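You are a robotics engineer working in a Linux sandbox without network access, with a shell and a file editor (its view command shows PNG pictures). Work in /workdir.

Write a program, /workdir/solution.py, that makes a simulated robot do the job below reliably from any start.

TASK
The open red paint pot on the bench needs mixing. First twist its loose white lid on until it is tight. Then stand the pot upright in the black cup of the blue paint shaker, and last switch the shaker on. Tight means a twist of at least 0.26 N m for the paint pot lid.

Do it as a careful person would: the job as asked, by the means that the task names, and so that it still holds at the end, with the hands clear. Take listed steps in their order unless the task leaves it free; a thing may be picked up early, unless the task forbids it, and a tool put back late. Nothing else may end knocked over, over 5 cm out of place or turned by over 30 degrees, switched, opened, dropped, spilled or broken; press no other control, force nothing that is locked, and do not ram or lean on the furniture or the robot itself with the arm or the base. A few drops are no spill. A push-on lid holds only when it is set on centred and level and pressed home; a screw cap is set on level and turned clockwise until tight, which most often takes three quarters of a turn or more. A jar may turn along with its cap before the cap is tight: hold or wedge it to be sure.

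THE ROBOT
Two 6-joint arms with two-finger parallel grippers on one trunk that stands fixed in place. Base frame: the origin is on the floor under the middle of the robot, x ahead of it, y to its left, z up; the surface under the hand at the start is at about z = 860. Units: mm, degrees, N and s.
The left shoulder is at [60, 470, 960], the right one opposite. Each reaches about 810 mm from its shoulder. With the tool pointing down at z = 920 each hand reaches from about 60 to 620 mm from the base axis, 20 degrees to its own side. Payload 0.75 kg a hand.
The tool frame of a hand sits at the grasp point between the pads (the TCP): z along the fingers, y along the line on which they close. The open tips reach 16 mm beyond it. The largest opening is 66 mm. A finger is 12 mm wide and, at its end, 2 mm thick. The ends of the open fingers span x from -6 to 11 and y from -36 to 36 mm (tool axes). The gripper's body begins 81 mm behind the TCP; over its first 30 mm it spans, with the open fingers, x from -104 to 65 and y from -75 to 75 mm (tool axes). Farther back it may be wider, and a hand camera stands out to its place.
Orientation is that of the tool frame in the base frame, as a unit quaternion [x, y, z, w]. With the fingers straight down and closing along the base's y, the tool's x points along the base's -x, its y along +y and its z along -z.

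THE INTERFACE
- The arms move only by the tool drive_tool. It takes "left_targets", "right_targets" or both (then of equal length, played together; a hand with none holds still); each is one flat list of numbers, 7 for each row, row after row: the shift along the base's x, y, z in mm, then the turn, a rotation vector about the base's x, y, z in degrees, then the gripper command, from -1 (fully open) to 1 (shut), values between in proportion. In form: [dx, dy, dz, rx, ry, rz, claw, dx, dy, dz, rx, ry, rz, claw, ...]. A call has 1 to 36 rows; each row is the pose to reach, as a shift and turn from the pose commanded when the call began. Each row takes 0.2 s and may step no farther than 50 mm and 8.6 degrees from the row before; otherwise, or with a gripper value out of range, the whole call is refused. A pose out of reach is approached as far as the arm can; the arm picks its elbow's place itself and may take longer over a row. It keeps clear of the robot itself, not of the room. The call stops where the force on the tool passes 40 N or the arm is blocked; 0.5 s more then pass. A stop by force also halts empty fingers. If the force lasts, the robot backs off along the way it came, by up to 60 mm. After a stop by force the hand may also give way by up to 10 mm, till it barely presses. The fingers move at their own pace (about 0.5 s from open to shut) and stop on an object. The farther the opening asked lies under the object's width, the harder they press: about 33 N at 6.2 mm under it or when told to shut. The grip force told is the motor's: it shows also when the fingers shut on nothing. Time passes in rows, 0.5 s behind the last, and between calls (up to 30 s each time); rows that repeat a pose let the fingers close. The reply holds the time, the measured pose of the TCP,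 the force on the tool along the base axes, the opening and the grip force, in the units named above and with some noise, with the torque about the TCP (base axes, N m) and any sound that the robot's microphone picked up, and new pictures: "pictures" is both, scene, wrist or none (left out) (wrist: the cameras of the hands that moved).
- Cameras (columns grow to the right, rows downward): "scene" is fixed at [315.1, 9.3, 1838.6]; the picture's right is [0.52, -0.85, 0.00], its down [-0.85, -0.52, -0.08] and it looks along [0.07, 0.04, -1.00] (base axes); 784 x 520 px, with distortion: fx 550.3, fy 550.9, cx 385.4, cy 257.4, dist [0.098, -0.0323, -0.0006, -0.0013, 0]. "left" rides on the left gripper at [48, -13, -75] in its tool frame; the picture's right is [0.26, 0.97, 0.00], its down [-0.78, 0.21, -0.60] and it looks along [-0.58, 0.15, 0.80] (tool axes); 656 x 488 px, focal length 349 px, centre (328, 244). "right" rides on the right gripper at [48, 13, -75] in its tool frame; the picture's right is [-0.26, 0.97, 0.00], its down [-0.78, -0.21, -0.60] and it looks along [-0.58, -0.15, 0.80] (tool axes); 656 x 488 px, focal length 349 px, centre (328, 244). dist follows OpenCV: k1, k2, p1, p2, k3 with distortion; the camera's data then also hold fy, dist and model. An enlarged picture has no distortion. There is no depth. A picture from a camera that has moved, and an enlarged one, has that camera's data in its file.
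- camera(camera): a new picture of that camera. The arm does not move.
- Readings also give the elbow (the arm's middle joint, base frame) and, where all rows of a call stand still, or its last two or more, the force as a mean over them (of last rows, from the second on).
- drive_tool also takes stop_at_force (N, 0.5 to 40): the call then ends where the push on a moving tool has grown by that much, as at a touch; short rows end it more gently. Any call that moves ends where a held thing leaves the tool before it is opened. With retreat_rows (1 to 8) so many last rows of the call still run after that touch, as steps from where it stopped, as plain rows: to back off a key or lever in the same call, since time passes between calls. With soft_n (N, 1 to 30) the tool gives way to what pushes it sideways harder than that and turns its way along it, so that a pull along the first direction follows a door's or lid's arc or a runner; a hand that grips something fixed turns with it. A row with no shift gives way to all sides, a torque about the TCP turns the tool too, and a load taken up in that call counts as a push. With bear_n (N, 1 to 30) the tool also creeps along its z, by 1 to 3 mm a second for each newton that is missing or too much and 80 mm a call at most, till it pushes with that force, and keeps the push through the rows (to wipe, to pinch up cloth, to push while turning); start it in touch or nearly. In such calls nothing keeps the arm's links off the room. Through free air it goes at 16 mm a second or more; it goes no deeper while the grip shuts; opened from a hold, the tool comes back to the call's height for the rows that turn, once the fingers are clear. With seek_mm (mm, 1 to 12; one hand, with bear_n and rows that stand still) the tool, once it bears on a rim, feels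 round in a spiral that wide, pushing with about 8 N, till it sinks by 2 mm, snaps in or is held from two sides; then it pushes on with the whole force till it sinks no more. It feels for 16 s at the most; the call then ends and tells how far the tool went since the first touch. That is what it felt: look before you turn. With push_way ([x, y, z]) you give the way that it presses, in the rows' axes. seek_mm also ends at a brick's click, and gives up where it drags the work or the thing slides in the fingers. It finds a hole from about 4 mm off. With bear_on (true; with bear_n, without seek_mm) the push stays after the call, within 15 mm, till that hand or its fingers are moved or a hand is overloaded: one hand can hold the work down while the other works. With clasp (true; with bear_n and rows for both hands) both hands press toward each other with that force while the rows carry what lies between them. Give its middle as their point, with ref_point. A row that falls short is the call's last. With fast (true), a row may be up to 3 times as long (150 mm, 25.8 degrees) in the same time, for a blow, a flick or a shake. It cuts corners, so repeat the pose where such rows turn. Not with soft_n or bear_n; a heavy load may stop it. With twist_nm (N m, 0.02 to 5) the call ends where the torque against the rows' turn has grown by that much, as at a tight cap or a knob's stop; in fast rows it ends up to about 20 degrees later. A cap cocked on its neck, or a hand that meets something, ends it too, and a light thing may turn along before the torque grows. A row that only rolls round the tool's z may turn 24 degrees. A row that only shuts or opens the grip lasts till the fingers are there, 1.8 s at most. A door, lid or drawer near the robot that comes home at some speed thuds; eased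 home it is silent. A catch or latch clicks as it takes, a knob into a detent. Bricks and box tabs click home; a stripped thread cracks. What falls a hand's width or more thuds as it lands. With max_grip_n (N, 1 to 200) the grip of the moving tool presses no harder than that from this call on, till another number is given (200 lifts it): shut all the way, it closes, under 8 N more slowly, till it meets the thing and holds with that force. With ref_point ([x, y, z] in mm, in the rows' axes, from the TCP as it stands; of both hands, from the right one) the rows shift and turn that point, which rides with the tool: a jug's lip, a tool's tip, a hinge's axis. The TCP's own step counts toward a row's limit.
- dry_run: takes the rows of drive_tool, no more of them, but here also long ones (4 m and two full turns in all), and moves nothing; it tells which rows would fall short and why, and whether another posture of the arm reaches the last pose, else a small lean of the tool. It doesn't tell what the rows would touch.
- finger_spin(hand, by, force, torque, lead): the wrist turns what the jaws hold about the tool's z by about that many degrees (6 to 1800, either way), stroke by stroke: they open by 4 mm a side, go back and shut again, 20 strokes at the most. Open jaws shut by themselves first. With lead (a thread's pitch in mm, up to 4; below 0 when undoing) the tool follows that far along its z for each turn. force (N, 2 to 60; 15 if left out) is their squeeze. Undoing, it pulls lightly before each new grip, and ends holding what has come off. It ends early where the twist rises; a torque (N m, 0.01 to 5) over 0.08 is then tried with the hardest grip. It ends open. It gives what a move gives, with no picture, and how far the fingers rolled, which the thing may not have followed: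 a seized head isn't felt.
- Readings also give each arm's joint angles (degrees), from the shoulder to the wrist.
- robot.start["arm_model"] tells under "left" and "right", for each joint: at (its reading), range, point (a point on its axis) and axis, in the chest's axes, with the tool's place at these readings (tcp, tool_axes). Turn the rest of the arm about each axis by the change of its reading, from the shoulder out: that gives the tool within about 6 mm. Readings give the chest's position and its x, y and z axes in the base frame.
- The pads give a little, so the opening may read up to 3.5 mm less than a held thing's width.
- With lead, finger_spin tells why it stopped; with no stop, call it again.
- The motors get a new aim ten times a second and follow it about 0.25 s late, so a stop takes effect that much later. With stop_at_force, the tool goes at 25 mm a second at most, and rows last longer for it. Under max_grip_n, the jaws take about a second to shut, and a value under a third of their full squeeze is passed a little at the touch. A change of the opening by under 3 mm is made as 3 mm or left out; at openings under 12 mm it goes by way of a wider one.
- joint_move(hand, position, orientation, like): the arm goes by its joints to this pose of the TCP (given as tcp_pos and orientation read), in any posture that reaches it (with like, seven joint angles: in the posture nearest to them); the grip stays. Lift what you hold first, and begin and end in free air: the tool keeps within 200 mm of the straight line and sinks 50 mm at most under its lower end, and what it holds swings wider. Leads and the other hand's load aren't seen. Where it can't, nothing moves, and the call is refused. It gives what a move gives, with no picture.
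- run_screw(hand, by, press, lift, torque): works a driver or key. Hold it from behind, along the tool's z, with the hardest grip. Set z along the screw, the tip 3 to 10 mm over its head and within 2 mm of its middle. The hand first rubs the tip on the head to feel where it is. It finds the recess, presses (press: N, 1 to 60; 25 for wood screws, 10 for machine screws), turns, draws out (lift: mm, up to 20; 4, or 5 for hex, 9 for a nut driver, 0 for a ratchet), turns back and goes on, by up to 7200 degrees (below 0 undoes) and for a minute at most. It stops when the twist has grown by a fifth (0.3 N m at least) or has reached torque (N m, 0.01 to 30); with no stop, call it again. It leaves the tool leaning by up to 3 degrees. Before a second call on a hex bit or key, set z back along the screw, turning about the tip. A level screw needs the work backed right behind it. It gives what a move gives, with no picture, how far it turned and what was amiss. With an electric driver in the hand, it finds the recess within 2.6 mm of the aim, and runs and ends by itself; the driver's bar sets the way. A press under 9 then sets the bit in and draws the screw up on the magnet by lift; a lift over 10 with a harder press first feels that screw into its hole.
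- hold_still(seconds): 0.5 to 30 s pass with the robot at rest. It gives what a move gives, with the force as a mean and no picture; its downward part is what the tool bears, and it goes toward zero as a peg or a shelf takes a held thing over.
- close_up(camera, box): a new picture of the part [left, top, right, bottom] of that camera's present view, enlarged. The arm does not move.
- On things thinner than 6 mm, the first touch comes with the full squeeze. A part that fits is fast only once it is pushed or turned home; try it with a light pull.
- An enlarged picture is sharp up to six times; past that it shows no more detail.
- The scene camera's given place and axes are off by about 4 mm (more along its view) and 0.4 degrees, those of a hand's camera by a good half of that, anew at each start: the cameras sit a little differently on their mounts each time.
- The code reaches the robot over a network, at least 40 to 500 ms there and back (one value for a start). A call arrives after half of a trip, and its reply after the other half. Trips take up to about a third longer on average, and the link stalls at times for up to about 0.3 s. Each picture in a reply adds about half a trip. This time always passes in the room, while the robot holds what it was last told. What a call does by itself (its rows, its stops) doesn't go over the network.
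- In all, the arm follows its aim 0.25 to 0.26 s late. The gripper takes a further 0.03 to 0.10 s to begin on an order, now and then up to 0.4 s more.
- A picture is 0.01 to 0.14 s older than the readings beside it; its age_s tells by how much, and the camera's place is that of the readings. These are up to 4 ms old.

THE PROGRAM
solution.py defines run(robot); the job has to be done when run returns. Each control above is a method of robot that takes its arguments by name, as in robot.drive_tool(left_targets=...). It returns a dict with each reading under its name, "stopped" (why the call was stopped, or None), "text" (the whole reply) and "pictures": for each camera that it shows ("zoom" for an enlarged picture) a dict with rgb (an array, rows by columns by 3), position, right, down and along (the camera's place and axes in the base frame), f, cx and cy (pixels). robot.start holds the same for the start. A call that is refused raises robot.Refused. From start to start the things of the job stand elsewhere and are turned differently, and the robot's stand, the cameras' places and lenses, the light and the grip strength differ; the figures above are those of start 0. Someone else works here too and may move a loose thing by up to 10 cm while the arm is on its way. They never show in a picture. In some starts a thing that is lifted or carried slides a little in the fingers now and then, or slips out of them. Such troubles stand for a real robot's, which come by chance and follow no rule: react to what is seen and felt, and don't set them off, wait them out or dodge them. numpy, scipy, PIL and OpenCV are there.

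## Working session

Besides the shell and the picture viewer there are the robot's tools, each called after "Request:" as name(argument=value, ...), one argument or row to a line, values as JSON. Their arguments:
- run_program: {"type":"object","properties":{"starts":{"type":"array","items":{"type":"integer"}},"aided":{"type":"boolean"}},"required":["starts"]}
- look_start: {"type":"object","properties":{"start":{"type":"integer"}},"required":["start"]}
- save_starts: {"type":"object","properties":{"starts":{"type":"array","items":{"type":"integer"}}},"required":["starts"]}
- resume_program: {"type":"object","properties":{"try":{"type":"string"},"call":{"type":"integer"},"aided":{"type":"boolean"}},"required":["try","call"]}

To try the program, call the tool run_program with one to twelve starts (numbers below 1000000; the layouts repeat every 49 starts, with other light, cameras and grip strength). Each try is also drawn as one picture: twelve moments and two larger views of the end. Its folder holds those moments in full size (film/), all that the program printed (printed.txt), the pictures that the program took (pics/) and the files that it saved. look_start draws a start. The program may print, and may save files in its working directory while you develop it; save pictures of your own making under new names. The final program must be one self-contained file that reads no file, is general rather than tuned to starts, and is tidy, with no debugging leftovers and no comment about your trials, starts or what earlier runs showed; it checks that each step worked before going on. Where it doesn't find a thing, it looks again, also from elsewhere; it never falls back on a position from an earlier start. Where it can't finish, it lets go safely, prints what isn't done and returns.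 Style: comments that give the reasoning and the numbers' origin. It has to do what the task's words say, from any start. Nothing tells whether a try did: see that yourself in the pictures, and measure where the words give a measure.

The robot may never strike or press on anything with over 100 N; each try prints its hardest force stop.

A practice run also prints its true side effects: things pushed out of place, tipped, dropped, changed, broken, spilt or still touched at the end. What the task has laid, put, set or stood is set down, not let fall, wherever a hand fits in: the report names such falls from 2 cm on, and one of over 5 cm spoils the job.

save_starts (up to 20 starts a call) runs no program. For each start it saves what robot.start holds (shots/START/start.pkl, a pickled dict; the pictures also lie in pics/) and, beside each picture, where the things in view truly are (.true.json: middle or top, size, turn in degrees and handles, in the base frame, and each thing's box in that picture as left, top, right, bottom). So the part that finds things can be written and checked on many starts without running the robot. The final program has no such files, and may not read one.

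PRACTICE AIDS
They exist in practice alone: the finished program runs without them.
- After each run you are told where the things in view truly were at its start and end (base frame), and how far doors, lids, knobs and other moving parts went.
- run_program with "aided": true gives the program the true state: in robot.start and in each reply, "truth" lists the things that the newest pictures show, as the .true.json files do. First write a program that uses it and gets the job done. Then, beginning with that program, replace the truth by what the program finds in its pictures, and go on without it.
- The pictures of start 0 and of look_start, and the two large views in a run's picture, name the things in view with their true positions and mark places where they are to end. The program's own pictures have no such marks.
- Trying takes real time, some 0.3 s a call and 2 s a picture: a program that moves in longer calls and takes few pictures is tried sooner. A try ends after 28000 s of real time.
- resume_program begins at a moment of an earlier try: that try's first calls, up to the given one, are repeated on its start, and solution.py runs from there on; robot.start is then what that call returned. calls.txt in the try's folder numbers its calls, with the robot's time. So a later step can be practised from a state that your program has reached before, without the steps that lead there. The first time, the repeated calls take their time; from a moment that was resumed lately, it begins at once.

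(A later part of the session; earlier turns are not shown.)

```bash
cd /workdir && cat src/c_round.py src/d_cell.py
```

```text
# --------------------------------------------------------------------------------------------
# Finding things by their outlines
# --------------------------------------------------------------------------------------------

# Sizes in mm, measured in the pictures against the bench.
LID_RADIUS, LID_HEIGHT = 15.0, 13.0
POT_RADIUS, POT_HEIGHT = 16.0, 44.0
MOUTH_RADIUS = 10.2                 # where the red paint meets the white neck
LID_RESTS, LID_SEATED = 46.0, 42.7  # the lid's middle over the pot's foot: just set on, and tight
CUP_FLOOR, CUP_MIDDLE, CUP_RIM = BENCH + 70, BENCH + 77, BENCH + 84
LEVEL = np.eye(3)[:2]


def ring(radius, axis=UP, count=48):
    """A circle round an axis, anticlockwise as seen from its tip."""
    first = unit(np.cross(axis, [0.3, 1.0, 0.1]))
    angles = np.linspace(0, 2 * np.pi, count, endpoint=False)[:, None]
    return radius * (first * np.cos(angles) + np.cross(axis, first) * np.sin(angles))


def rounded_box(half_x, half_y, corner, count=64):
    """A level rectangle with round corners, anticlockwise."""
    rays = ring(1.0, count=count)
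    inner = np.array([half_x - corner, half_y - corner, 0])
    points = rays * (half_x + half_y)
    for _ in range(20):
        points -= rays * (np.linalg.norm(np.maximum(np.abs(points) - inner, 0), axis=1, keepdims=True) - corner)
    return points


CUP_OUTLINE, SHAKER_OUTLINE = rounded_box(23.1, 23.1, 18.6), rounded_box(53, 49, 13)


def outline_steps(picture, image, middles, rim, height, gap, axis=UP):
    """How much higher `image` is inside than outside, all round the outlines of upright prisms."""
    points = np.asarray(middles)[..., None, :] + rim
    along = np.roll(rim, -1, 0) - np.roll(rim, 1, 0)
    # On the side that faces the camera the outline is the lower rim, elsewhere the upper.
    facing = ((picture.position - points) * np.cross(along, axis)).sum(-1, keepdims=True) > 0
    points = points + np.where(facing, -0.5, 0.5) * height * axis
    return picture.edge_steps(image, points, points + 0.1 * along, gap)


def lid_score(picture, middles, gap=2.0):
    """Near 1 where a colourless drum of the lid's size stands against wood or red paint."""
    return np.tanh(1.5 * gap * outline_steps(picture, picture.grey, middles, ring(LID_RADIUS), LID_HEIGHT, gap)).mean(-1)


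def near_lid_score(picture, middles, gap=2.0, axis=UP, radius=LID_RADIUS):
    """The same for a lid at the fingers, where anything may lie behind it: any edge counts."""
    grey, light = (outline_steps(picture, image, middles, ring(radius, axis), LID_HEIGHT, gap, axis)
                   for image in (picture.grey, picture.light))
    return np.tanh(gap * (1.5 * grey + np.abs(light))).mean(-1)


def mouth_score(picture, middles, gap=2.0):
    """Near 1 where red paint, which a glare may turn pale, shows in the neck of an open pot."""
    edge = np.tanh(2 * gap * outline_steps(picture, picture.red, middles, ring(MOUTH_RADIUS), 0, gap)).mean(-1)
    # Paint is even to 7 %; the red letters of a display are not.
    disc = np.vstack([ring(radius, count=12) for radius in (2.5, 5, 7.5)])
    light = pixels(picture.light, picture.project(np.asarray(middles)[..., None, :] + disc))
    spread = np.median(np.abs(light - np.median(light, -1, keepdims=True)), -1)
    return edge - 4 * np.maximum(spread - 0.07, 0)


def cup_score(picture, middles, gap=2.0, yaw=0.0):
    """Near 1 where the black cup, a rounded square, stands against the blue shaker."""
    rim = CUP_OUTLINE @ turn([0, 0, yaw]).T
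    return np.tanh(-2 * gap * outline_steps(picture, picture.blue, middles, rim, 9.0, gap)).mean(-1)


def foot_score(picture, middles, gap=2.0, axis=UP):
    """Near 1 where the near edge of the pot's foot shows against the cup or the shaker."""
    rim = ring(POT_RADIUS - 0.5, axis)
    near = unit(rim) @ unit(np.cross(np.cross(axis, picture.position - np.reshape(middles, (-1, 3))[0]), axis)) > 0.3
    steps = outline_steps(picture, picture.light, middles, rim, 0, gap, axis)
    return np.tanh(gap * steps[..., near]).mean(-1)


def body_score(picture, feet, gap=2.0):
    """Near 1 where the red pot, seen from the side, shows its foot and its flanks beside the label."""
    side = unit(np.cross(UP, picture.position - np.reshape(feet, (-1, 3)).mean(0)))
    angles = np.radians(np.linspace(-84, 84, 16))[:, None]
    foot = POT_RADIUS * (side * np.sin(angles) + np.cross(side, UP) * np.cos(angles))
    rise = np.append(np.arange(1, 6), np.arange(22, 35, 1.5))[:, None] * UP
    line = np.vstack([foot[0] + rise[::-1], foot, foot[-1] + rise])
    points = np.asarray(feet)[..., None, :] + line
    paint, light = (picture.edge_steps(image, points, points + 0.1 * np.gradient(line, axis=0), gap)
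                    for image in (picture.paint, picture.light))
    return (np.tanh(2 * paint + 0.6 * np.abs(light)) * picture.shows(points)).mean(-1)


def redness(picture, lid):
    """How red the pot under this lid is, on its reddest ring, as its label may cover most of it."""
    rim = ring(POT_RADIUS)
    rim = rim[rim @ unit((picture.position - lid) * [1, 1, 0]) > 0.3 * POT_RADIUS]
    rings = picture.project(lid + rim + np.arange(-42, -6)[:, None, None] * UP)
    return float(np.median(pixels(picture.paint, rings), axis=1).max())


def rate(score, picture, places, gap, **shape):
    """The scores of many places, taken in batches to spare memory."""
    return np.concatenate([score(picture, batch, gap, **shape) for batch in np.array_split(places, len(places) // 1000 + 1)])


def fit(score, picture, guess, reach, directions=LEVEL, **shape):
    """The best place within `reach` mm of the guess along the given directions, and its score."""
    step = max(0.8, reach / 30)
    offsets = lattice(*[np.arange(-reach, reach + 0.1, step)] * len(directions)).reshape(-1, len(directions))
    offsets = offsets[np.linalg.norm(offsets @ directions, axis=1) < reach + step]
    best = offsets[rate(score, picture, guess + offsets @ directions, 2.5 * step, **shape).argmax()]
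    best = guess + climb(lambda x: score(picture, guess + x @ directions, 1.0, **shape), best, 0.5) @ directions
    return best, float(score(picture, best, **shape))


def fit_in_space(score, picture, guess, reach, **shape):
    """`fit` across the camera's view and, in longer steps, along it.

    Only a thing's size tells its distance, which a shadow can mimic, so a change of that must pay for itself.
    """
    ray = unit(guess - picture.position)
    side = unit(np.cross(ray, picture.axes[1]))

    def net_score(picture, places, gap=2.0):
        return score(picture, places, gap, **shape) - 0.07 * np.abs((places - guess) @ ray) / reach
    return fit(net_score, picture, guess, reach, np.array([side, np.cross(ray, side), 2.5 * ray]))


def scan(score, pictures, z, least):
    """All places on the bench, at the height z, that score at least `least`; the best first."""
    grid = lattice(np.arange(*WORK_X, 2.0), np.arange(*WORK_Y, 2.0), [z]).reshape(-1, 3)
    found = []
    for picture in pictures:
        places = grid[picture.shows(grid, 25)]
        places = places[pixels(picture.inner_wood, picture.project(places)) == 0]
        # The pot's neck is only 2 mm thick, so what is promising gets a grid twice as fine.
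        places = places[rate(score, picture, places, 3.0) > 0.2]
        places = (places[:, None] + lattice([-0.5, 0.5], [-0.5, 0.5], [0]).reshape(-1, 3)).reshape(-1, 3)
        scores = rate(score, picture, places, 3.0)
        while len(scores) and scores.max() > least - 0.15:
            guess = places[scores.argmax()]
            found.append(fit(score, picture, guess, 2))
            scores[np.linalg.norm(places - guess, axis=1) < LID_RADIUS] = -1
    best = []
    for place, value in sorted(found, key=lambda f: -f[1]):
        if value >= least and all(np.linalg.norm(place - other) > LID_RADIUS for other, _ in best):
            best.append((place, value))
    return [place for place, _ in best]


def shaker_yaw(picture, cup):
    """How the shaker is turned, from its blue outline. The cup sits 8 mm behind its middle."""
    def score(x, gap):
        rim = (SHAKER_OUTLINE - [8, 0, 0]) @ turn([0, 0, x[2]]).T
        middle = [cup[0] + x[0], cup[1] + x[1], BENCH + 33]
        return np.tanh(2 * gap * outline_steps(picture, picture.blue, middle, rim, 38, gap)).mean()
    rough = max(np.arange(-90.0, 90, 2), key=lambda yaw: score([0, 0, yaw], 6))
    return climb(lambda x: score(x, 3), np.array([0, 0, rough]), 1.5)[2]


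# --------------------------------------------------------------------------------------------
# The workplace
# --------------------------------------------------------------------------------------------

class Cell:
    """The two hands and the fixed camera."""

    def __init__(self, robot):
        self.robot, self.last = robot, robot.start
        self.clicks = 0
        self.scene = Picture(robot.start["pictures"]["scene"])
        self.left, self.right = Hand(self, "left"), Hand(self, "right")
        for hand in (self.left, self.right):
            hand.find_mount(Picture(robot.start["pictures"][hand.side]))
        self.views, self.map = [], None

    def call(self, name, **arguments):
        try:
            reply = getattr(self.robot, name)(**arguments)
        except self.robot.Refused as refusal:
            raise Trouble(f"{name} was refused: {refusal}") from refusal
        if "left_tcp_pos" in reply:
            self.last = reply
        self.clicks += "click" in reply["text"]
        return reply

    def close_up(self, point, half_width):
        half = half_width * self.scene.focal[0] / np.linalg.norm(self.scene.position - point) * np.array([1, 0.8])
        middle = self.scene.project(point)
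        box = np.clip([middle - half, middle + half], 0, self.scene.size).ravel()
        return Picture(self.call("close_up", camera="scene", box=[int(edge) for edge in box])["pictures"]["zoom"])

    def survey(self):
        """Six close-ups, of about half a millimetre a pixel, that cover the work area."""
        self.views = [self.close_up(np.array([x, y, BENCH]), 210) for x in (370, 600) for y in (-100, 120, 340)]
        self.map = self.map or BenchMap(self.views)

    def clutter(self, points):
        """1 where no close-up shows bare wood under a point, else 0."""
        below = points * [1, 1, 0] + BENCH * UP
        bare = [view.shows(below) * pixels(view.wood.astype(np.float32), view.project(below)) for view in self.views]
        return 1 - np.max(bare, axis=0)
```

```bash
cd /workdir && cat src/e_job.py
```

```text
# --------------------------------------------------------------------------------------------
# The job
# --------------------------------------------------------------------------------------------

PARK = np.array([250.0, 470, 1160])      # the left hand, out of the fixed camera's way; mirrored for the right
REST = np.array([280.0, -200, 1100])     # the right hand waiting, clear of the left one and the spray booth
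LOOKOUT = np.array([300.0, -40, 1100])   # from here the right hand's camera sees the middle of the bench
# Where the two hands meet on the pot (the lid's middle): the lowest place where the right
# gripper, which reaches 104 mm below its fingers when level, clears the things on the bench.
MEETING = np.array([340.0, 140, 1077])
FROM_RIGHT = attitude(80, 0, 180)
TRAVEL = 1000.0                          # at this height a held pot's foot clears the 70 mm figures
LID_OPENING = 46.0                       # 8 mm of room on each side of the lid
# The lid's middle in the left tool's frame, for the twist and for the cup. The tips stay 4 mm over
# its lower edge: on the pot's shoulder they would jam, which feels just like a tight lid.
UPRIGHT_SEAT, SLANTED_SEAT = np.array([0, 0, 13.5]), np.array([0, 0, 8.5])
# The wrist's reading includes its friction, which is measured and taken off. The aim lies well
# over the 0.26 N m that the task asks for, and under the 0.4 N m at which the pads slip.
TWIST_AIM, TWIST_ENOUGH = 0.33, 0.28
PADDLE = np.array([-84.0, -28, -51.5])   # the switch's paddle at TOUCH, from the cup, in the shaker's axes


class Job:
    """The left hand handles the lid and the switch; the right holds the pot against the twist."""

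    def __init__(self, robot):
        self.cell = Cell(robot)
        self.left, self.right = self.cell.left, self.cell.right
        self.seat = self.up = None       # the held lid's middle and axis, in the left tool's frame
        self.perch = None                # the lid's middle from the right TCP, while that holds the pot
        self.radius = LID_RADIUS         # the lid's radius as the left camera sees it
        self.width = 2 * LID_RADIUS - 1.5    # and its width as the left fingers feel it; the pads give
        self.home = None                 # where the lid lay and the hand's axes there: a free spot
        self.cup = self.yaw = None
        self.tight = self.stood = False

    # ---- looking

    def park(self):
        left = self.left
        if left.position[2] < TRAVEL + 20:       # up and a little inward, as the arm may be stretched
            inward = unit(left.arm.shoulder[:2] - left.position[:2])
            left.move(np.append(left.position[:2] + 25 * inward, TRAVEL + 30))
        if self.cell.map:
            left.wind(0)
        else:
            self.right.move(PARK * [1, -1, 1], attitude(0))
        left.move(PARK, attitude(0))

    def survey(self):
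        self.park()
        self.cell.survey()

    def search(self, score, z, least, order=list):
        """Yields where a thing may be: as the fixed camera sees it, then as the left hand does from three places."""
        yield from order(scan(score, self.cell.views, z, least))
        for y in (340, 170, 10) if self.left.upright else ():
            self.left.move(np.array([280, y, TRAVEL + 60]), attitude(0))
            yield from order(scan(score, [self.left.look()], z, least + 0.15))      # more look-alikes from here

    def open_pot(self):
        return next(self.search(mouth_score, BENCH + POT_HEIGHT, 0.75), None)

    def find_lid(self, height):
        """The loose lid, or the one on the red pot, by the height of its middle.

        From above, the lids of the other pots look the same. The hand's camera tells them apart.
        """
        left = self.left
        left.opening = LID_OPENING
        for guess in self.search(lid_score, BENCH + height, 0.6, lambda found: sorted(found, key=left.arm.distance)):
            if self.cell.clutter(guess + ring(32)).mean() > 0.6:      # no bare wood round it: part of a machine
                continue
            axes = attitude(left.arm.heading(guess))
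            short = max(0, left.arm.distance(guess) - 500)      # an upright hand reaches 560 mm up here
            left.move(np.append(guess[:2], TRAVEL) + short * axes[:, 0], axes)
            picture = left.look()
            place, score = fit(lid_score, picture, guess, 10)
            if score > 0.75 and (height < LID_HEIGHT or redness(picture, place) > 0.14):
                return place
        raise Trouble("the lid isn't to be seen")

    def find_shaker(self):
        cup = next(self.search(cup_score, CUP_MIDDLE, 0.5), None)
        if cup is None:
            raise Trouble("the shaker's cup isn't to be seen")
        picture = self.cell.close_up(cup, 130)
        self.yaw = shaker_yaw(picture, cup)
        self.cup = fit(cup_score, picture, cup, 3, yaw=self.yaw)[0]

    def lid_in_cup(self):
        """Where the fixed camera sees the white lid of a pot that stands in the cup, or None."""
        top = np.append(self.cup[:2], CUP_FLOOR + LID_SEATED + LID_HEIGHT / 2)
        picture = self.cell.close_up(top, 90)
        points = top + lattice(*[np.arange(-28, 28.1, 0.5)] * 2, [0])[:, :, 0]
        # In its weakest colour the lid is over three times as bright as the cup, the shaker and the bench.
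        weakest = picture.rgb.min(-1)
        white = points[picture.drape(weakest, points) > 2.2 * np.median(weakest)]
        if len(white) * 0.5 ** 2 < 0.7 * np.pi * LID_RADIUS ** 2:
            return None
        # The label and the pot's play put the patch up to 8 mm aside, and a running shaker as much again.
        return white.mean(0) if np.linalg.norm(white.mean(0) - top) < (18 if self.stood else 10) else None

    def running(self):
        """A running shaker swings its cup by 3 mm each way; at rest the lid's place is steady to 0.1 mm."""
        places = []
        for _ in range(8):
            places += [place for place in [self.lid_in_cup()] if place is not None]
            if len(places) > 1 and np.ptp(places, axis=0).max() > 1.5:
                return True
        return False

    def fit_lid(self, picture, guess, reach, axis):
        """The lid near the left fingers; the guess if it doesn't show well."""
        middle, score = fit_in_space(near_lid_score, picture, guess, reach, axis=axis, radius=self.radius)
        return middle if score > 0.6 else guess

    def see_lid(self, picture):
        """Measures the lid between the left fingers afresh, as it may slide. Gives the picture back."""
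        left = self.left
        if not left.holding:
            raise Trouble("the lid slipped out of the fingers")
        self.seat = left.axes.T @ (self.fit_lid(picture, self.lid, 5, left.axes @ self.up) - left.position)
        return picture

    @property
    def lid(self):
        return self.left.position + self.left.axes @ self.seat

    # ---- the left hand with the lid

    def lean_for(self, *places):
        """How far the fingers must lean outward to work at these places."""
        beyond = max(self.left.arm.distance(place) for place in places) - 545    # upright, the arm ends at 587
        if beyond > 130:
            raise Trouble("the lid or the pot is out of reach")
        return 0.0 if beyond < 0 else min(12 + 0.3 * beyond, 30)      # past 30 the camera gets too low

    def carry(self, lid, axes, **options):
        self.left.move(lid - axes @ self.seat, axes, **options)

    def lift(self, z, speed=20.0):
        self.left.move(self.left.position + (z - self.lid[2]) * UP, speed=speed)

    def unwind(self):
        """Gives an upright wrist room to turn either way."""
        if self.left.upright:
            self.left.wind(0)

    def pick(self, place, lean):
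        """Takes a level lid by its side, with the fingers turned away from whatever stands near."""
        left = self.left
        on_bench = place[2] < BENCH + LID_HEIGHT
        # Leaning pads meet the lid farther along x. On the bench the tips go down to its lower edge.
        seat = UPRIGHT_SEAT - 4 * on_bench * UP + np.sin(np.radians(lean)) * np.array([10, 0, 4])
        hull = np.array([[x, side * (LID_OPENING / 2 + 2 + 0.6 * back + room), TIP - back]
                         for x in (-12, -4, 4, 12) for side in (-1, 1) for back in range(0, 60, 6) for room in (0, 5)])

        def crowding(offset):
            axes = attitude(left.arm.heading(place) + offset, 90 - lean)
            return self.cell.clutter(place + (hull - seat) @ axes.T).mean() + abs(offset) / 2000
        offset = min(np.arange(-90, 91, 10) * (0.4 if lean else 1), key=crowding)
        axes = attitude(left.arm.heading(place) + offset, 90 - lean)
        for back in (45, 0):
            left.hover(seat + back * UP, place, axes, 20)
            place, score = fit(lid_score, left.look(), place, 8)
            if score < 0.7:
                raise Trouble("the lid has been moved")
        beyond = 7 * on_bench
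        height = left.sink(seat, place - beyond * UP) - beyond
        if abs(height) > 5.5:
            raise Trouble("the fingers don't get down round the lid")
        if on_bench:
            left.touched(BENCH)
        self.seat, self.up = seat, left.axes.T @ UP
        self.home = self.home or (place, axes)
        left.grip(0)
        if not 26 < left.width < 32:
            raise Trouble("the fingers didn't close on the lid")
        if on_bench:
            self.width = left.width
        # Blur and shading shift an edge a little. While the lid's height is still known, learn
        # its seeming radius, from which its distance is told later.
        picture = left.look()
        place = fit(near_lid_score, picture, place, 4)[0]
        *shift, self.radius = climb(lambda x: near_lid_score(picture, place + x[:2] @ LEVEL, 1.0, radius=x[2]),
                                    np.array([0, 0, LID_RADIUS]), 0.3)
        self.seat = left.axes.T @ (place + shift @ LEVEL - left.position)

    def see_mouth(self, mouth, axes):
        """Holds the lid where the camera sees the pot's mouth past it; gives the mouth, or None."""
        self.carry(mouth - axes @ [12, 0, 51], axes)
        mouth, score = fit(mouth_score, self.see_lid(self.left.look()), mouth, 12)
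        return mouth if score > 0.6 else None

    def start_thread(self, mouth, axes):
        """Sets the lid on the pot and gives it its first turn; tells whether it went over the neck."""
        left = self.left
        rest = mouth + (LID_RESTS - POT_HEIGHT) * UP
        left.hover(self.seat, rest, axes, 12)
        self.see_lid(left.look())
        # The neck takes the lid within 1.4 mm. A lid that misses stops on the rim, 4.5 mm too high.
        seated = -3 < left.sink(self.seat, rest - 6 * UP, across=0.55) - 6 < 2.2
        if seated:
            # Only a press of some 7 N keeps the light pot from turning along on the bench.
            left.swing(2.2)
            if left.upright:
                left.roll(150, step=12)
            else:
                left.drive([np.append(np.zeros(3), -7 * row * UP @ left.tilt) for row in range(1, 11)],
                           ref_point=(left.read_pose[1] @ self.seat).tolist())
            left.swing(-2.2)
        self.lift(rest[2] + 30, speed=6)
        return seated

    def cap(self, mouth):
        """Ends with the pot hanging from its lid in the left hand."""
        left = self.left
        place = self.find_lid(LID_HEIGHT / 2)
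        lean = self.lean_for(place, mouth)
        self.pick(place, lean)
        self.lift(TRAVEL - 40)
        for _ in range(3):
            # Upright, the wrist starts where it has 160 degrees to go and the gripper's long side
            # sweeps round on the robot's side. Leaning, the whole hand swings about the pot.
            axes = attitude(left.arm.heading(mouth) + (35 if lean else -15), 90 - lean)
            mouth = self.see_mouth(mouth, axes)
            if mouth is None:
                self.survey()
                mouth = self.open_pot()
                if mouth is None or self.lean_for(mouth) > lean:
                    break
            elif self.start_thread(mouth, axes):
                if self.see_mouth(mouth, left.axes) is None:      # the pot has come along
                    return
                self.unwind()
        raise Trouble("the lid didn't go on the pot")

    # ---- both hands

    def ready_right(self):
        """Brings the right hand level, into the posture from which it reaches the meeting place."""
        right = self.right
        if right.upright:
            # Once level, its camera sees little of the bench, so it learns its error beforehand.
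            right.move(LOOKOUT, attitude(0))
            right.look()
            right.move(PARK * [1, -1, 1], attitude(0))
            self.cell.call("joint_move", hand="right", position=REST.tolist(), like=[22, -21, 0, 144, 108, 64, 53],
                           orientation=Rotation.from_matrix(FROM_RIGHT).as_quat().tolist())
            right.aim = FROM_RIGHT
            right.foresee(right.joints)

    def to_meeting(self):
        left = self.left
        if self.lid[2] < TRAVEL:
            self.lift(TRAVEL)
        self.unwind()
        # Turn about the vertical only, till the fingers lie across the left arm's line.
        side = np.degrees(np.arctan2(left.axes[1, 1], left.axes[0, 1]))
        self.carry(MEETING, righted(turn([0, 0, (55 - side + 90) % 180 - 90]) @ left.axes, self.up))
        self.see_lid(left.look())

    def hold_body(self):
        """The right hand takes the pot low on its body, well under the left one's fingers."""
        right = self.right
        along, right.opening = FROM_RIGHT[:, 2], OPEN
        foot = self.lid - (LID_RESTS + LID_SEATED) / 2 * UP
        grasp = self.lid - 32 * UP - 4 * along
        # The bench gives the hand's tilt, and the pot itself the way to it.
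        for away in (20 * UP - 120 * along, -60 * along):
            right.settle(grasp + away, FROM_RIGHT, across=3, height=4)
            seen, score = fit_in_space(body_score, right.look(), foot, 30)
            if score > 0.55:
                right.shift = right.shift + foot - seen
        if score < 0.55 and not right.located:
            raise Trouble("the right hand's camera doesn't find the pot")
        right.settle(grasp, FROM_RIGHT, speed=15)
        right.grip(0)
        self.perch = self.lid - right.position
        if not 27 < right.width < 34:
            raise Trouble("the right hand didn't get the pot")

    def release_body(self):
        right = self.right
        right.grip(OPEN)
        right.move(right.position - 80 * FROM_RIGHT[:, 2], speed=20)
        right.move(REST, FROM_RIGHT)

    def open_over_lid(self, wrist):
        """The left hand lets go of the pot, which the right one holds, and winds its last joint."""
        left, right = self.left, self.right
        if not right.holding:
            raise Trouble("the pot slipped out of the right hand")
        left.grip(LID_OPENING)
        over = right.position + self.perch + 35 * UP
        left.move(np.append(left.position[:2], over[2]), speed=15)
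        if not left.upright:
            left.move(over, righted(left.axes, UP, -UP))
        left.wind(wrist)

    def regrip(self, axes, seat, leeway=1.0):
        """Takes the lid anew. The pot is 2 mm wider, so the fingers' opening tells if they are too low."""
        left, right = self.left, self.right
        for attempt in range(4):
            # The camera sees little of the bench here; only the lid's place from the hand matters.
            for height, reach in ((35, 24), (14, 6))[attempt > 0:]:      # a new posture shifts it by up to 20 mm
                left.hover(seat, right.position + self.perch, axes, height)
                self.perch = self.fit_lid(left.glance(), right.position + self.perch, reach, UP) - right.position
            if left.sink(seat, right.position + self.perch + attempt * UP, across=0.7) < 3:
                self.seat, self.up = left.axes.T @ (right.position + self.perch - left.position), left.axes.T @ UP
                left.grip(0)
                if abs(left.width - self.width) < leeway:
                    return
                left.grip(LID_OPENING)
            left.move(left.position + 14 * UP, speed=15)
        raise Trouble("the left hand didn't get the lid")

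    def tighten(self):
        """Turns the lid till it resists hard, and then does so at once under a fresh grip too.

        A wrist that has drifted off the lid's axis also meets resistance; a fresh grip ends that.
        """
        left = self.left
        for _ in range(6):
            self.open_over_lid(56)
            twists = []
            for _ in range(3):
                left.roll(2, rest=2)
                twists.append(left.twist)
            friction = np.clip(np.mean(twists), 0.03, 0.1)
            self.regrip(attitude(0), UPRIGHT_SEAT)       # across the right fingers, so the pot can't swivel
            twists = []
            while left.joints[6] > -160 and max(twists, default=0) < TWIST_AIM and left.width > self.width - 2:
                # Once it seats, the twist grows by 0.02 N m a degree.
                left.roll(12 if len(twists) > 3 and twists[-1] < 0.13 else 4, rest=3)
                twists.append(left.twist - friction)
                if len(twists) > 3 and min(twists[-4:]) > TWIST_ENOUGH - 0.05 and twists[-1] < twists[-4] + 0.03:
                    break                # no longer rising: the pads slip, or the hand is off the axis
            if max(twists[:2], default=0) > 0.2 and max(twists[:5]) > TWIST_ENOUGH:
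                self.tight = True
                return
        raise Trouble("the lid didn't get tight")

    # ---- the shaker

    def stand_in_cup(self):
        left = self.left
        for _ in range(4):
            # Only nearly level fingers reach the cup; 12 degrees off the arm's line the wrist is in range.
            axes = righted(attitude(left.arm.heading(self.cup) + 12, 30, 180), self.up)
            over = (CUP_FLOOR - CUP_MIDDLE + LID_SEATED + 45) * UP
            # From 100 mm short of it the cup shows beyond the lid, half of its outline against blue.
            self.carry(self.cup + over - 100 * unit(axes[:, 2] * [1, 1, 0]), axes)
            cup, score = fit(cup_score, left.look(), self.cup, 15, yaw=self.yaw)
            if score < 0.3:
                self.carry(MEETING, axes)
                self.cell.survey()
                self.find_shaker()
                continue
            axes = righted(axes, self.up)
            self.carry(cup + over, axes)
            left.hover(self.seat - LID_SEATED * self.up, np.append(cup[:2], CUP_FLOOR), axes, 26)
            # The pot has 3 mm of room and may hang askew: steer by its foot and the cup's near edge as seen.
            picture, axis = self.see_lid(left.glance()), left.axes @ self.up
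            seen, score = fit(cup_score, picture, cup, 5, yaw=self.yaw)
            floor = np.append((seen if score > 0.18 else cup)[:2], CUP_FLOOR)
            seen, score = fit(foot_score, picture, self.lid - LID_SEATED * axis, 5, axis=axis)
            foot = left.axes.T @ ((seen if score > 0.6 else self.lid - LID_SEATED * axis) - left.position)
            # Pressing the cup down would start the motor, so stop just over its floor.
            if left.sink(foot, floor + 4.5 * UP, across=0.8) < 3.5:
                left.grip(50)
                left.move(left.position - 60 * left.axes[:, 2], speed=15)
                return
            self.lift(CUP_RIM + LID_SEATED + 30, speed=8)
        raise Trouble("the pot didn't go into the cup")

    def pot_into_cup(self):
        self.ready_right()
        mouth = self.open_pot()
        if mouth is not None:
            self.tight = False
            self.cap(mouth)
        else:
            place = self.find_lid(LID_SEATED + 1.5)
            self.pick(place, self.lean_for(place))
        self.to_meeting()
        self.hold_body()
        self.tighten()
        self.open_over_lid(-140)
        self.regrip(attitude(-35, 30, 180), SLANTED_SEAT)
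        self.release_body()
        self.stand_in_cup()

    def switch_on(self):
        """Pinches the paddle by its sides and lifts it from TOUCH to RUN."""
        left = self.left
        frame = turn([0, 0, self.yaw])
        paddle = self.cup + frame @ PADDLE
        # The steepest fingers that reach with the elbow still bent keep the camera over the pots.
        for pitch in range(66, 45, -3):
            along = attitude(left.arm.heading(paddle) + 15, pitch)[:, 2]
            across = unit(frame[:, 1] - along * (along @ frame[:, 1]))
            axes = np.stack([np.cross(across, along), across, along], 1)
            grasp = paddle - axes @ [4, 0, 8]
            joints, miss = left.solve(grasp, axes, np.array([45.0, 45, 0, 60, 0, 50, 45]))
            if miss < 1 and joints[3] > 42:
                break
        left.opening = 34
        left.move(grasp - 70 * along + 70 * UP, axes)
        for back in (70, 25):
            left.settle(grasp - back * along, axes, across=2.5, height=3)
            left.look()
        left.settle(grasp, axes, speed=10)
        left.grip(0, max_grip_n=10)
        pinched, clicks, start = 7 < left.width < 17, self.cell.clicks, left.position[2]
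        # The paddle's whole travel is 15 mm, but the stretched arm gives by 2 mm a newton. The shoulder
        # lifts alone: the nearly straight elbow's friction would read as 30 N and might stop the move.
        try:
            for _ in range(9):
                if not pinched or self.cell.clicks > clicks or left.position[2] > start + 14:
                    break
                left.swing(-0.5)
        finally:
            left.grip(34, max_grip_n=200)
            left.move(left.position - 60 * along, speed=15)

    # ---- the whole

    def free_hands(self):
        """After a failed step: sets down whatever is held, where the lid lay, and opens both hands."""
        left, right = self.left, self.right
        if left.holding and not right.holding and left.axes[2, 0] > 0.7:     # so slanted, it can't get down
            self.to_meeting()
            self.hold_body()
        if right.holding:
            self.open_over_lid(50)
            self.regrip(attitude(0), UPRIGHT_SEAT, leeway=5)
        if not right.upright and right.position[1] > REST[1] + 60:
            self.release_body()
        if left.holding:
            place, axes = self.home
            self.lift(max(self.lid[2], TRAVEL - 20))
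            self.unwind()
            axes = righted(axes, self.up)
            self.carry(np.append(place[:2], TRAVEL - 20), axes)
            left.look()
            # The pot may or may not hang under the lid: feel for the bench from over its height.
            left.hover(self.seat, place, axes, LID_RESTS)
            left.sink(self.seat, place, across=3)
        if left.opening == 0:
            left.grip(LID_OPENING, max_grip_n=200)

    def advance(self):
        """Looks at the bench and does the next thing that is wanting; tells whether all is done."""
        self.free_hands()
        self.survey()
        self.find_shaker()
        self.stood = self.tight and self.lid_in_cup() is not None
        if not self.stood:
            self.pot_into_cup()
        elif self.running():
            return True
        else:
            self.switch_on()
        return False


def run(robot):
    job = Job(robot)
    for _ in range(12):      # three rounds do the job when nothing goes wrong
        try:
            if job.advance():
                print("Done: the lid is tight, the pot stands in the cup and the shaker runs.")
                return
        except Trouble as trouble:
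            print(f"Trouble: {trouble}.")
    try:
        job.free_hands()
        job.park()
    except Trouble as trouble:
        print(f"Trouble: {trouble}.")
    steps = (("tightening the lid", job.tight), ("standing the pot in the cup", job.stood), ("switching on", False))
    print("Not done:", ", ".join(step for step, done in steps if not done))
```

```bash
cd /workdir && cat src/z_debug.py b.sh; ls runs | tail -20; ls runs/040_start106
```

```text
# ---- development tracing (goes to trace.txt)
import builtins
np.set_printoptions(precision=1,suppress=True,linewidth=200)
_n=[0]; _job=[None]; _f=open('trace.txt','w')
def log(*a,**k): builtins.print(*a,file=_f,flush=True,**k)
def print(*a,**k): builtins.print(*a,**k); log('!!',*a,**k)
_call=Cell.call
def call(self,name,**k):
    r=_call(self,name,**k); _n[0]+=1
    extra=[l for l in r['text'].split('\n') if not l.startswith(('left_','right_','chest','clock','left joints','right joints','stops so far')) and 'times; it has' not in l and l!='taken' and l.strip()]
    if extra: log('  [%d %s]'%(_n[0],name),extra)
    if 'truth' in r and r.get('pictures') and name=='camera':
        log('        truth',[(t['name'][6:],t['centre'],t['yaw'],t['tilt']) for t in r['truth'] if t['name'] in('paint pot','paint pot lid') and np.hypot(*(np.array(t['centre'])-self.left.position)[:2])<35])
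    return r
Cell.call=call
_fit=fit
def fit(score,picture,guess,reach,*a,**k):
    p,v=_fit(score,picture,guess,reach,*a,**k)
    if reach!=2: log('      fit',score.__name__,p,'d',p-guess,round(v,2))
    return p,v
_red=redness
def redness(*a):
    v=_red(*a); log('      red',round(v,2)); return v
_look=Hand.look
_fits=[]
_bfit=BenchMap._refine
def bfit(self,p,prior,cell):
    r=_bfit(self,p,prior,cell)
    if cell==1: _fits.append('(%.2f %.1f)'%r[1:])
    return r
BenchMap._refine=bfit
def look(self):
    _fits.clear(); s=self.shift
    p=_look(self); log('    look',_n[0],self.side,*_fits,'' if s is not self.shift else 'STALE','at',self.position,'shift',self.shift,'tilt',turn_of(self.tilt),'w',self.width); return p
Hand.look=look
_grip=Hand.grip
def grip(self,o,**k):
    _grip(self,o,**k)
    if o==0: log('    grip',self.side,self.width,'F',self.reading('finger_force'),'at',self.position)
Hand.grip=grip
_touched=Hand.touched
def touched(self,z):
    m=self.mount; _touched(self,z); log('    touched',self.mount-m)
Hand.touched=touched
def trace(cls,name,after=None):
    f=getattr(cls,name)
    def g(self,*a,**k):
        n=_n[0]
        if after is None: log('>',name,n,'t=%.0f'%_job[0].cell.last['clock'] if _job[0] else '',*[x for x in a if np.size(x)<4])
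        r=f(self,*a,**k)
        if after: 
            s=after(self,r,a,_n[0]-n)
            if s: log('    '+name,s)
        return r
    setattr(cls,name,g)
for m in 'survey find_lid pick start_thread to_meeting hold_body release_body regrip tighten stand_in_cup switch_on'.split(): trace(Job,m)
trace(Job,'see_lid',lambda s,r,a,n:'seat %s r %.2f'%(s.seat,s.radius))
trace(Job,'find_shaker',lambda s,r,a,n:'yaw %.1f'%s.yaw)
trace(Hand,'settle',lambda s,r,a,n:'n=%d miss %s'%(n,s.miss(a[0],a[1])) if n>4 else '')
trace(Hand,'sink',lambda s,r,a,n:'left %.1f n=%d miss %s'%(r,n,(a[1]-s.position-s.axes@a[0])[:2]))
_roll=Hand.roll
def roll(self,angle,**k):
    _roll(self,angle,**k)
    if 0<angle<13: log('(%d %.2f)'%(self.joints[6],self.twist),end='')
Hand.roll=roll
_init=Job.__init__
def init(self,robot): _init(self,robot); _job[0]=self
Job.__init__=init
_drive=Hand.drive
def drive(self,steps,**k):
    try: _drive(self,steps,**k)
    finally:
        if self.opening in(0,34) and self.width<36 and self.position[2]<935 and self.position[0]>480 and _job[0].stood: log('      sw',self.position,'F',self.reading('contact_force'),'w',self.width,'elbow %.0f'%self.joints[3])
Hand.drive=drive
_grip2=Hand.grip
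def grip(self,o,**k):
    if o==50 and 'truth' in self.cell.last:
        r=self.cell.robot.camera(camera='left'); log('    release',[(t['centre'],t['tilt']) for t in r['truth'] if t['name']=='paint pot' and t['centre'][2]>930])
    _grip2(self,o,**k)
Hand.grip=grip
#!/bin/bash
cd /workdir; ./build.sh src/a_head.py src/b_hand.py src/c_round.py src/d_cell.py src/e_job.py "$@"
039_start39
039_start40
039_start41
039_start42
039_start43
039_start45
039_start47
039_start48
040_start100
040_start101
040_start102
040_start103
040_start104
040_start106
040_start107
040_start108
040_start109
040_start110
040_start111
040_start112
calls.txt
film
film.png
pics
printed.txt
solution.py
trace.txt
```

```bash
cd /workdir && sed -n 1,110p runs/040_start106/trace.txt | cut -c1-200
```

```text
> survey 0 t=0
      fit cup_score [604.7  26.  937. ] d [-0.1  0.2  0. ] 0.96
    find_shaker yaw 0.3
    look 11 right (0.89 1.1)  at [ 299.1  -49.9 1099. ] shift [ -0.7 -11.5   5.3] tilt [-0.4  1.7 -2.6] w 66.0
> find_lid 13 t=25 6.5
    look 15 left (0.68 0.8)  at [442.  197.7 993.7] shift [-0.7  0.7  0.8] tilt [ 3.   0.1 -4.6] w 46.1
      fit lid_score [445.9 196.1 866.5] d [0.1 0.4 0. ] 0.98
> pick 15 t=32 [445.9 196.1 866.5] 0.0
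    look 18 left (0.54 0.7)  at [443.9 197.1 938.9] shift [-1.6 -0.2 -0.5] tilt [ 3.1  0.  -5.2] w 46.1
      fit lid_score [445.9 196.3 866.5] d [-0.   0.1  0. ] 0.98
    look 21 left (0.54 0.8)  at [444.9 197.2 896.3] shift [-2.  -0.7 -0.5] tilt [ 3.   0.1 -5.5] w 46.1
      fit lid_score [445.9 196.2 866.5] d [-0.1 -0.   0. ] 0.97
    sink left 7.2 n=12 miss [-0.3  0.4]
    touched [ 0. -0. -0.]
    grip left 28.1 F 32.8 at [447.  195.  876.6]
    look 35 left (0.50 1.3)  at [446.9 194.3 876.5] shift [-2.1 -1.4 -0.7] tilt [ 3.1  0.1 -5.5] w 28.1
      fit near_lid_score [446.7 194.9 866.5] d [ 0.9 -1.3  0. ] 0.91
    look 38 left (0.64 1.0)  at [326.5 150.4 970.8] shift [0.7 1.9 0.3] tilt [ 2.7 -0.7 -5.1] w 28.1
      fit net_score [326.2 151.4 960.8] d [-0.1  0.1  0. ] 0.95
    see_lid seat [ 1.1  0.  10. ] r 14.73
      fit mouth_score [319.7 160.  904. ] d [-0.1  0.2  0. ] 1.0
> start_thread 38 t=68 [319.7 160.  904. ]
    look 42 left (0.45 1.6)  at [319.2 160.4 930.3] shift [-0.3  2.5  1.2] tilt [ 2.6 -0.4 -5.6] w 28.1
      fit net_score [319.  161.4 920.2] d [ 0.   0.2 -0.1] 0.83
    see_lid seat [ 1.3  0.1 10.1] r 14.73
    sink left 10.8 n=13 miss [-0.1  0.2]
    look 58 left (0.66 1.1)  at [326.5 147.  970.6] shift [0.6 1.7 1. ] tilt [ 2.7 -0.6 -5.1] w 28.1
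      fit net_score [326.1 148.  960.6] d [-0.  -0.1  0.1] 0.95
    see_lid seat [ 1.2  0.1 10. ] r 14.73
      fit mouth_score [319.5 160.2 904. ] d [-0.2  0.2  0. ] 1.0
> start_thread 58 t=100 [319.5 160.2 904. ]
    look 60 left (0.46 1.6)  at [319.6 158.8 926.9] shift [-0.1  2.3  1.2] tilt [ 2.6 -0.4 -5.6] w 28.1
      fit net_score [319.2 160.  917. ] d [-0.2  0.2  0.1] 0.8
    see_lid seat [1.5 0.  9.9] r 14.73
    sink left 10.8 n=13 miss [-0.4  0.5]
    look 76 left (0.66 1.1)  at [326.4 147.2 969.4] shift [0.8 1.4 0.9] tilt [ 2.8 -0.6 -5.1] w 28.1
      fit net_score [326.2 148.1 959.7] d [ 0.3 -0.4  0.2] 0.95
    see_lid seat [1.  0.1 9.7] r 14.73
      fit mouth_score [319.  160.6 904. ] d [-0.5  0.4  0. ] 1.0
> start_thread 76 t=130 [319.  160.6 904. ]
    look 79 left (0.47 1.5)  at [318.2 161.5 926.4] shift [-0.1  2.8  0.9] tilt [ 2.5 -0.5 -5.7] w 28.1
      fit net_score [317.9 162.5 916.5] d [-0.2  0.2 -0.2] 0.92
    see_lid seat [1.3 0.1 9.8] r 14.73
    sink left 10.7 n=12 miss [-0.4  0.4]
!! Trouble: the lid didn't go on the pot.
    look 96 left (0.61 1.6)  at [446.7 191.5 992.6] shift [-1.1  0.4 -0.5] tilt [ 3.1 -0.2 -4.7] w 28.1
    sink left 0.1 n=22 miss [-0.3 -0.2]
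> survey 121 t=202
      fit cup_score [604.7  26.  937. ] d [-0.1  0.2  0. ] 0.96
    find_shaker yaw 0.3
> find_lid 131 t=209 6.5
    look 133 left (0.66 0.8)  at [443.3 197.  994.1] shift [-0.8  0.9  0. ] tilt [ 3.  -0.1 -4.7] w 46.1
      fit lid_score [444.5 195.5 866.5] d [0.  0.5 0. ] 0.98
> pick 133 t=220 [444.5 195.5 866.5] 0.0
    look 136 left (0.54 0.7)  at [442.4 198.1 941.2] shift [-1.3 -0.  -0.2] tilt [ 3.1  0.1 -5.2] w 46.1
      fit lid_score [444.6 195.5 866.5] d [ 0. -0.  0.] 0.98
    look 139 left (0.56 0.8)  at [443.3 196.2 894.4] shift [-1.8 -0.4 -0.5] tilt [ 2.9  0.1 -5.6] w 46.1
      fit lid_score [444.6 195.7 866.5] d [-0.   0.1  0. ] 0.97
    sink left 6.9 n=15 miss [-0.7  0.2]
    touched [ 0. -0. -0.]
    grip left 27.9 F 32.7 at [443.9 195.4 876.2]
    look 156 left (0.49 1.3)  at [443.3 194.9 876.4] shift [-2.3 -0.9 -0.3] tilt [ 3.   0.1 -5.6] w 27.9
      fit near_lid_score [443.4 195.  866.5] d [-1.1 -0.7  0. ] 0.94
    look 159 left (0.64 1.1)  at [326.2 150.6 970.9] shift [0.5 1.6 0.5] tilt [ 2.7 -0.6 -5.1] w 27.9
      fit net_score [326.4 150.9 961.2] d [ 0.1 -0.   0.1] 0.95
    see_lid seat [0.1 0.3 9.7] r 14.84
      fit mouth_score [318.8 160.8 904. ] d [-0.1 -0.1  0. ] 1.0
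> start_thread 159 t=261 [318.8 160.8 904. ]
    look 162 left (0.45 1.6)  at [317.5 161.6 931.3] shift [-0.5  2.2  1.1] tilt [ 2.7 -0.5 -5.6] w 27.9
      fit net_score [317.8 161.7 921.7] d [-0.1  0.1  0.2] 0.75
    see_lid seat [0.2 0.3 9.5] r 14.84
    sink left 6.2 n=18 miss [-0.3  0.3]
    look 186 left (0.47 4.3) STALE at [309.4 166.5 964.8] shift [-0.1  2.7  1.4] tilt [ 2.6 -0.4 -5.4] w 27.9
      fit net_score [309.8 166.2 955.2] d [ 0.3  0.  -0.1] 0.87
    see_lid seat [0.5 0.1 9.7] r 14.84
      fit mouth_score [312.9 171.8 904. ] d [-5.9 11.   0. ] 0.21
> to_meeting 186 t=305
    look 190 left (0.72 0.8)  at [ 340.3  139.4 1092.2] shift [1.8 2.4 1.1] tilt [ 2.9 -0.8 -4. ] w 27.9
      fit net_score [ 340.7  139.4 1082.5] d [ 0.4 -0.1 -0. ] 0.91
    see_lid seat [0.1 0.2 9.7] r 14.84
> hold_body 190 t=313
    look 193 right (0.68 2.3)  at [ 314.2   18.4 1064.9] shift [ 0.7 -6.9 10.8] tilt [3.2 3.  0.5] w 66.0
      fit net_score [ 341.   139.8 1039.5] d [0.3 0.5 1.4] 0.79
    look 195 right (0.64 1.8)  at [ 328.4   76.2 1054. ] shift [ 0.4 -7.4 11.1] tilt [3.4 2.9 0.5] w 66.0
      fit net_score [ 340.9  139.9 1039.1] d [0.2 0.5 1. ] 0.77
    grip right 29.4 F 32.7 at [ 340.3  134.6 1048.3]
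> tighten 197 t=329
(54 0.07)(52 0.04)(50 -0.01)> regrip 203 t=338 [ 0.   0.  13.5]
      fit net_score [ 341.3  138.8 1084.6] d [-0.9 -1.1  1. ] 0.99
      fit net_score [ 341.8  139.4 1083.8] d [ 0.4  0.4 -0.7] 0.98
    sink left -3.0 n=8 miss [ 0.4 -0.4]
    grip left 28.7 F 32.4 at [ 341.5  139.2 1094.5]
(49 0.08)(45 0.05)(42 0.06)(37 0.05)(25 0.08)(13 0.11)(1 0.11)(-10 0.07)(-21 0.10)(-33 0.08)(-45 0.19)(-49 0.27)(-53 0.30)(-56 0.36)(-60 0.38)(54 0.08)(52 0.05)(50 0.07)> regrip 239 t=392 [ 0.   0.  1
      fit net_score [ 341.6  139.  1083.3] d [ 0.2 -0.8 -0.2] 0.99
      fit net_score [ 342.7  139.  1082. ] d [ 0.8  0.1 -0.9] 0.97
    sink left 0.3 n=11 miss [ 0.3 -0.5]
    grip left 28.6 F 33.1 at [ 342.4  139.2 1095.6]
(50 0.48)> regrip 262 t=428 [0.  0.  8.5]
      fit net_score [ 343.9  139.1 1083.3] d [0.9 0.3 2.6] 0.96
      fit net_score [ 344.1  139.2 1083.1] d [ 0.   0.1 -0.1] 0.98
    sink left 0.4 n=6 miss [0.8 0.2]
    grip left 28.6 F 32.8 at [ 337.6  143.3 1088. ]
> release_body 275 t=448
> stand_in_cup 278 t=455
    look 280 left (0.68 0.7)  at [ 506.2   76.2 1015.7] shift [-0.2 -5.4 -0. ] tilt [ 5.7 -2.3 -2.3] w 28.6
      fit cup_score [603.8  25.6 937. ] d [-0.9 -0.4  0. ] 0.51
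    settle n=5 miss [ 0.1  0.  -2.8  0.5  0.3  0. ]
      fit net_score [ 601.6   26.  1000.3] d [-0.9 -0.5 -1.3] 0.89
    see_lid seat [-1.1  0.5  9.3] r 14.84
      fit cup_score [603.9  25.6 937. ] d [0.1 0.  0. ] 0.41
```

```bash
cd /workdir && for s in 100 109; do echo "=== $s"; awk '/> switch_on/{p=1} p' runs/040_start$s/trace.txt | cut -c1-220; done; tail -30 runs/040_start100/printed.txt
```

```text
=== 100
> switch_on 213 t=294
    look 217 left (0.62 1.2)  at [497.1  28.6 954.7] shift [0.3 2.7 3.5] tilt [ 0.1 -2.6 -2.7] w 34.5
      sw [516.   16.7 920.6] F [-17.9  18.5  -4.2] w 34.5 elbow 51
      sw [516.3  19.  914.2] F [-16.   18.7  -3.4] w 34.5 elbow 51
    look 220 left (0.60 1.2)  at [516.1  18.7 914.5] shift [0.3 2.4 3.8] tilt [ 0.1 -2.5 -2.7] w 34.5
      sw [528.6  11.2 894.4] F [ 8.2 -8.1  3.7] w 34.5 elbow 47
      sw [528.8  11.3 892.3] F [ 14.6 -13.5   3.8] w 11.7 elbow 47
    grip left 11.7 F 9.4 at [528.8  11.3 892.3]
      sw [528.1  11.7 893.2] F [ 9.4 -9.6  1.4] w 11.7 elbow 47
      sw [528.6  11.7 892.2] F [ 21.9 -24.1   1.6] w 11.7 elbow 47
      sw [527.5  11.9 894.6] F [ 2.2 -1.4 -5.7] w 11.7 elbow 47
      sw [527.6  11.8 894.5] F [ 18.8 -21.1  -1.4] w 11.7 elbow 47
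      sw [527.4  11.8 894.9] F [ 14.8 -17.3  -5.3] w 11.7 elbow 47
      sw [527.7  11.5 895.2] F [ 10.4 -10.9  -9.6] w 11.7 elbow 47
      sw [527.7  11.5 895.7] F [  2.8  -3.9 -12.5] w 11.7 elbow 47
      sw [527.5  11.2 896.9] F [  5.   -5.4 -12.2] w 11.7 elbow 46
      sw [527.6  11.1 897.9] F [  8.5  -9.  -12.8] w 11.7 elbow 46
  [232 drive_tool] ['heard: click']
      sw [529.8   9.5 920.5] F [ 1.6 -1.2 -6.9] w 33.9 elbow 46
> survey 233 t=326
      fit cup_score [611.2  36.8 937. ] d [0.1 0.2 0. ] 0.89
    find_shaker yaw 0.9
> switch_on 252 t=333
    look 257 left (0.60 1.2)  at [497.4  28.2 957. ] shift [0.7 3.2 3.6] tilt [ 0.1 -2.6 -2.6] w 33.9
      sw [517.4  16.7 925.8] F [-14.   16.1  -2.6] w 33.9 elbow 51
      sw [517.   15.4 918.6] F [-18.5  20.4  -4.1] w 33.9 elbow 50
    look 260 left (0.60 1.3)  at [516.3  14.7 919. ] shift [0.1 2.4 4.1] tilt [ 0.1 -2.6 -2.7] w 33.9
      sw [526.2   8.6 893.3] F [-17.7  17.3  -3.5] w 33.9 elbow 46
      sw [528.1   9.2 896.6] F [-20.8  22.9  -3.3] w 33.9 elbow 45
      sw [528.4   8.8 892.3] F [-7.8  7.8 -0.5] w 33.9 elbow 46
      sw [529.   10.4 891.2] F [-15.6  15.8  -0.1] w 11.1 elbow 46
    grip left 11.1 F 10.7 at [529.   10.4 891.2]
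      sw [528.8  10.4 891.5] F [-12.5  15.3  -2.1] w 11.1 elbow 46
      sw [528.6  10.3 891.8] F [-5.3  6.2 -2.3] w 11.1 elbow 46
      sw [528.5  10.3 892.7] F [-15.4  16.1  -6.3] w 11.1 elbow 46
      sw [528.1  10.2 893.6] F [-15.4  16.6  -9.5] w 11.1 elbow 45
      sw [528.8   9.3 896. ] F [ 21.4 -22.9  -1. ] w 11.4 elbow 45
      sw [528.6   9.2 897.1] F [ -9.7  11.6 -12.4] w 11.4 elbow 45
      sw [528.8   8.8 897.6] F [ 17.5 -19.5  -3.3] w 11.4 elbow 45
      sw [529.    9.  899.6] F [ 14.8 -16.8  -5.7] w 11.7 elbow 44
      sw [528.9   8.9 900.5] F [ 19.7 -22.3  -7.1] w 11.7 elbow 44
  [274 drive_tool] ['heard: click']
      sw [531.1   6.6 917.9] F [  8.6 -10.   -2.9] w 33.9 elbow 44
> survey 275 t=369
      fit cup_score [611.6  38.3 937. ] d [ 0.  -0.2  0. ] 0.88
    find_shaker yaw 2.0
!! Done: the lid is tight, the pot stands in the cup and the shaker runs.
=== 109
> switch_on 233 t=335
    look 237 left (0.60 1.1)  at [545.9  66.4 953.1] shift [1.2 0.6 0.4] tilt [-3.3  1.   1.9] w 34.5
      sw [562.1  58.7 928.4] F [-20.3  17.6  -4.4] w 34.5 elbow 50
      sw [565.2  57.5 915.7] F [-19.3  17.8  -3.7] w 34.5 elbow 48
    look 240 left (0.56 1.1)  at [565.3  57.8 916.3] shift [1.5 1.1 1. ] tilt [-3.3  1.1  1.9] w 34.5
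      sw [574.   52.9 892.3] F [ 5.7 -5.4  3.1] w 34.5 elbow 46
      sw [576.2  52.4 896. ] F [-0.1  0.2  2.5] w 34.5 elbow 45
      sw [576.5  53.3 896.4] F [-5.   4.9  1.4] w 11.7 elbow 44
    grip left 11.7 F 7.9 at [576.5  53.3 896.4]
      sw [576.1  53.6 897.7] F [-24.6  22.5  -5.9] w 12.1 elbow 44
      sw [576.7  53.5 897.2] F [-15.7  14.7  -5.8] w 11.9 elbow 44
      sw [576.5  53.3 898. ] F [-14.1  12.9  -7.4] w 11.9 elbow 44
      sw [576.6  53.2 898.9] F [ 2.9 -3.9 -3. ] w 12.1 elbow 44
      sw [576.6  53.2 899. ] F [ 2.1 -1.4 -6. ] w 12.1 elbow 44
      sw [576.7  52.8 901.2] F [-2.7  2.3 -8.1] w 12.2 elbow 43
      sw [577.6  52.  904.6] F [-10.5   7.3 -10.3] w 12.8 elbow 43
      sw [578.3  51.9 908.5] F [ 1.3 -0.9 -8.9] w 12.8 elbow 42
  [252 drive_tool] ['heard: click', 'stopped in row 2 (left hand): the held thing left the tool; the commanded pose is now the measured one']
      sw [582.2  52.6 922.5] F [-9.5  9.7 -3.3] w 0.0 elbow 42
      sw [581.8  52.4 922.4] F [ 7.9 -7.3  3.3] w 34.0 elbow 42
!! Trouble: stopped in row 2 (left hand): the held thing left the tool; the commanded pose is now the measured one.
> survey 254 t=372
      fit cup_score [660.1  81.  937. ] d [-0.2  4.   0. ] 0.85
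    find_shaker yaw 2.2
!! Done: the lid is tight, the pot stands in the cup and the shaker runs.
Done: the lid is tight, the pot stands in the cup and the shaker runs.
```

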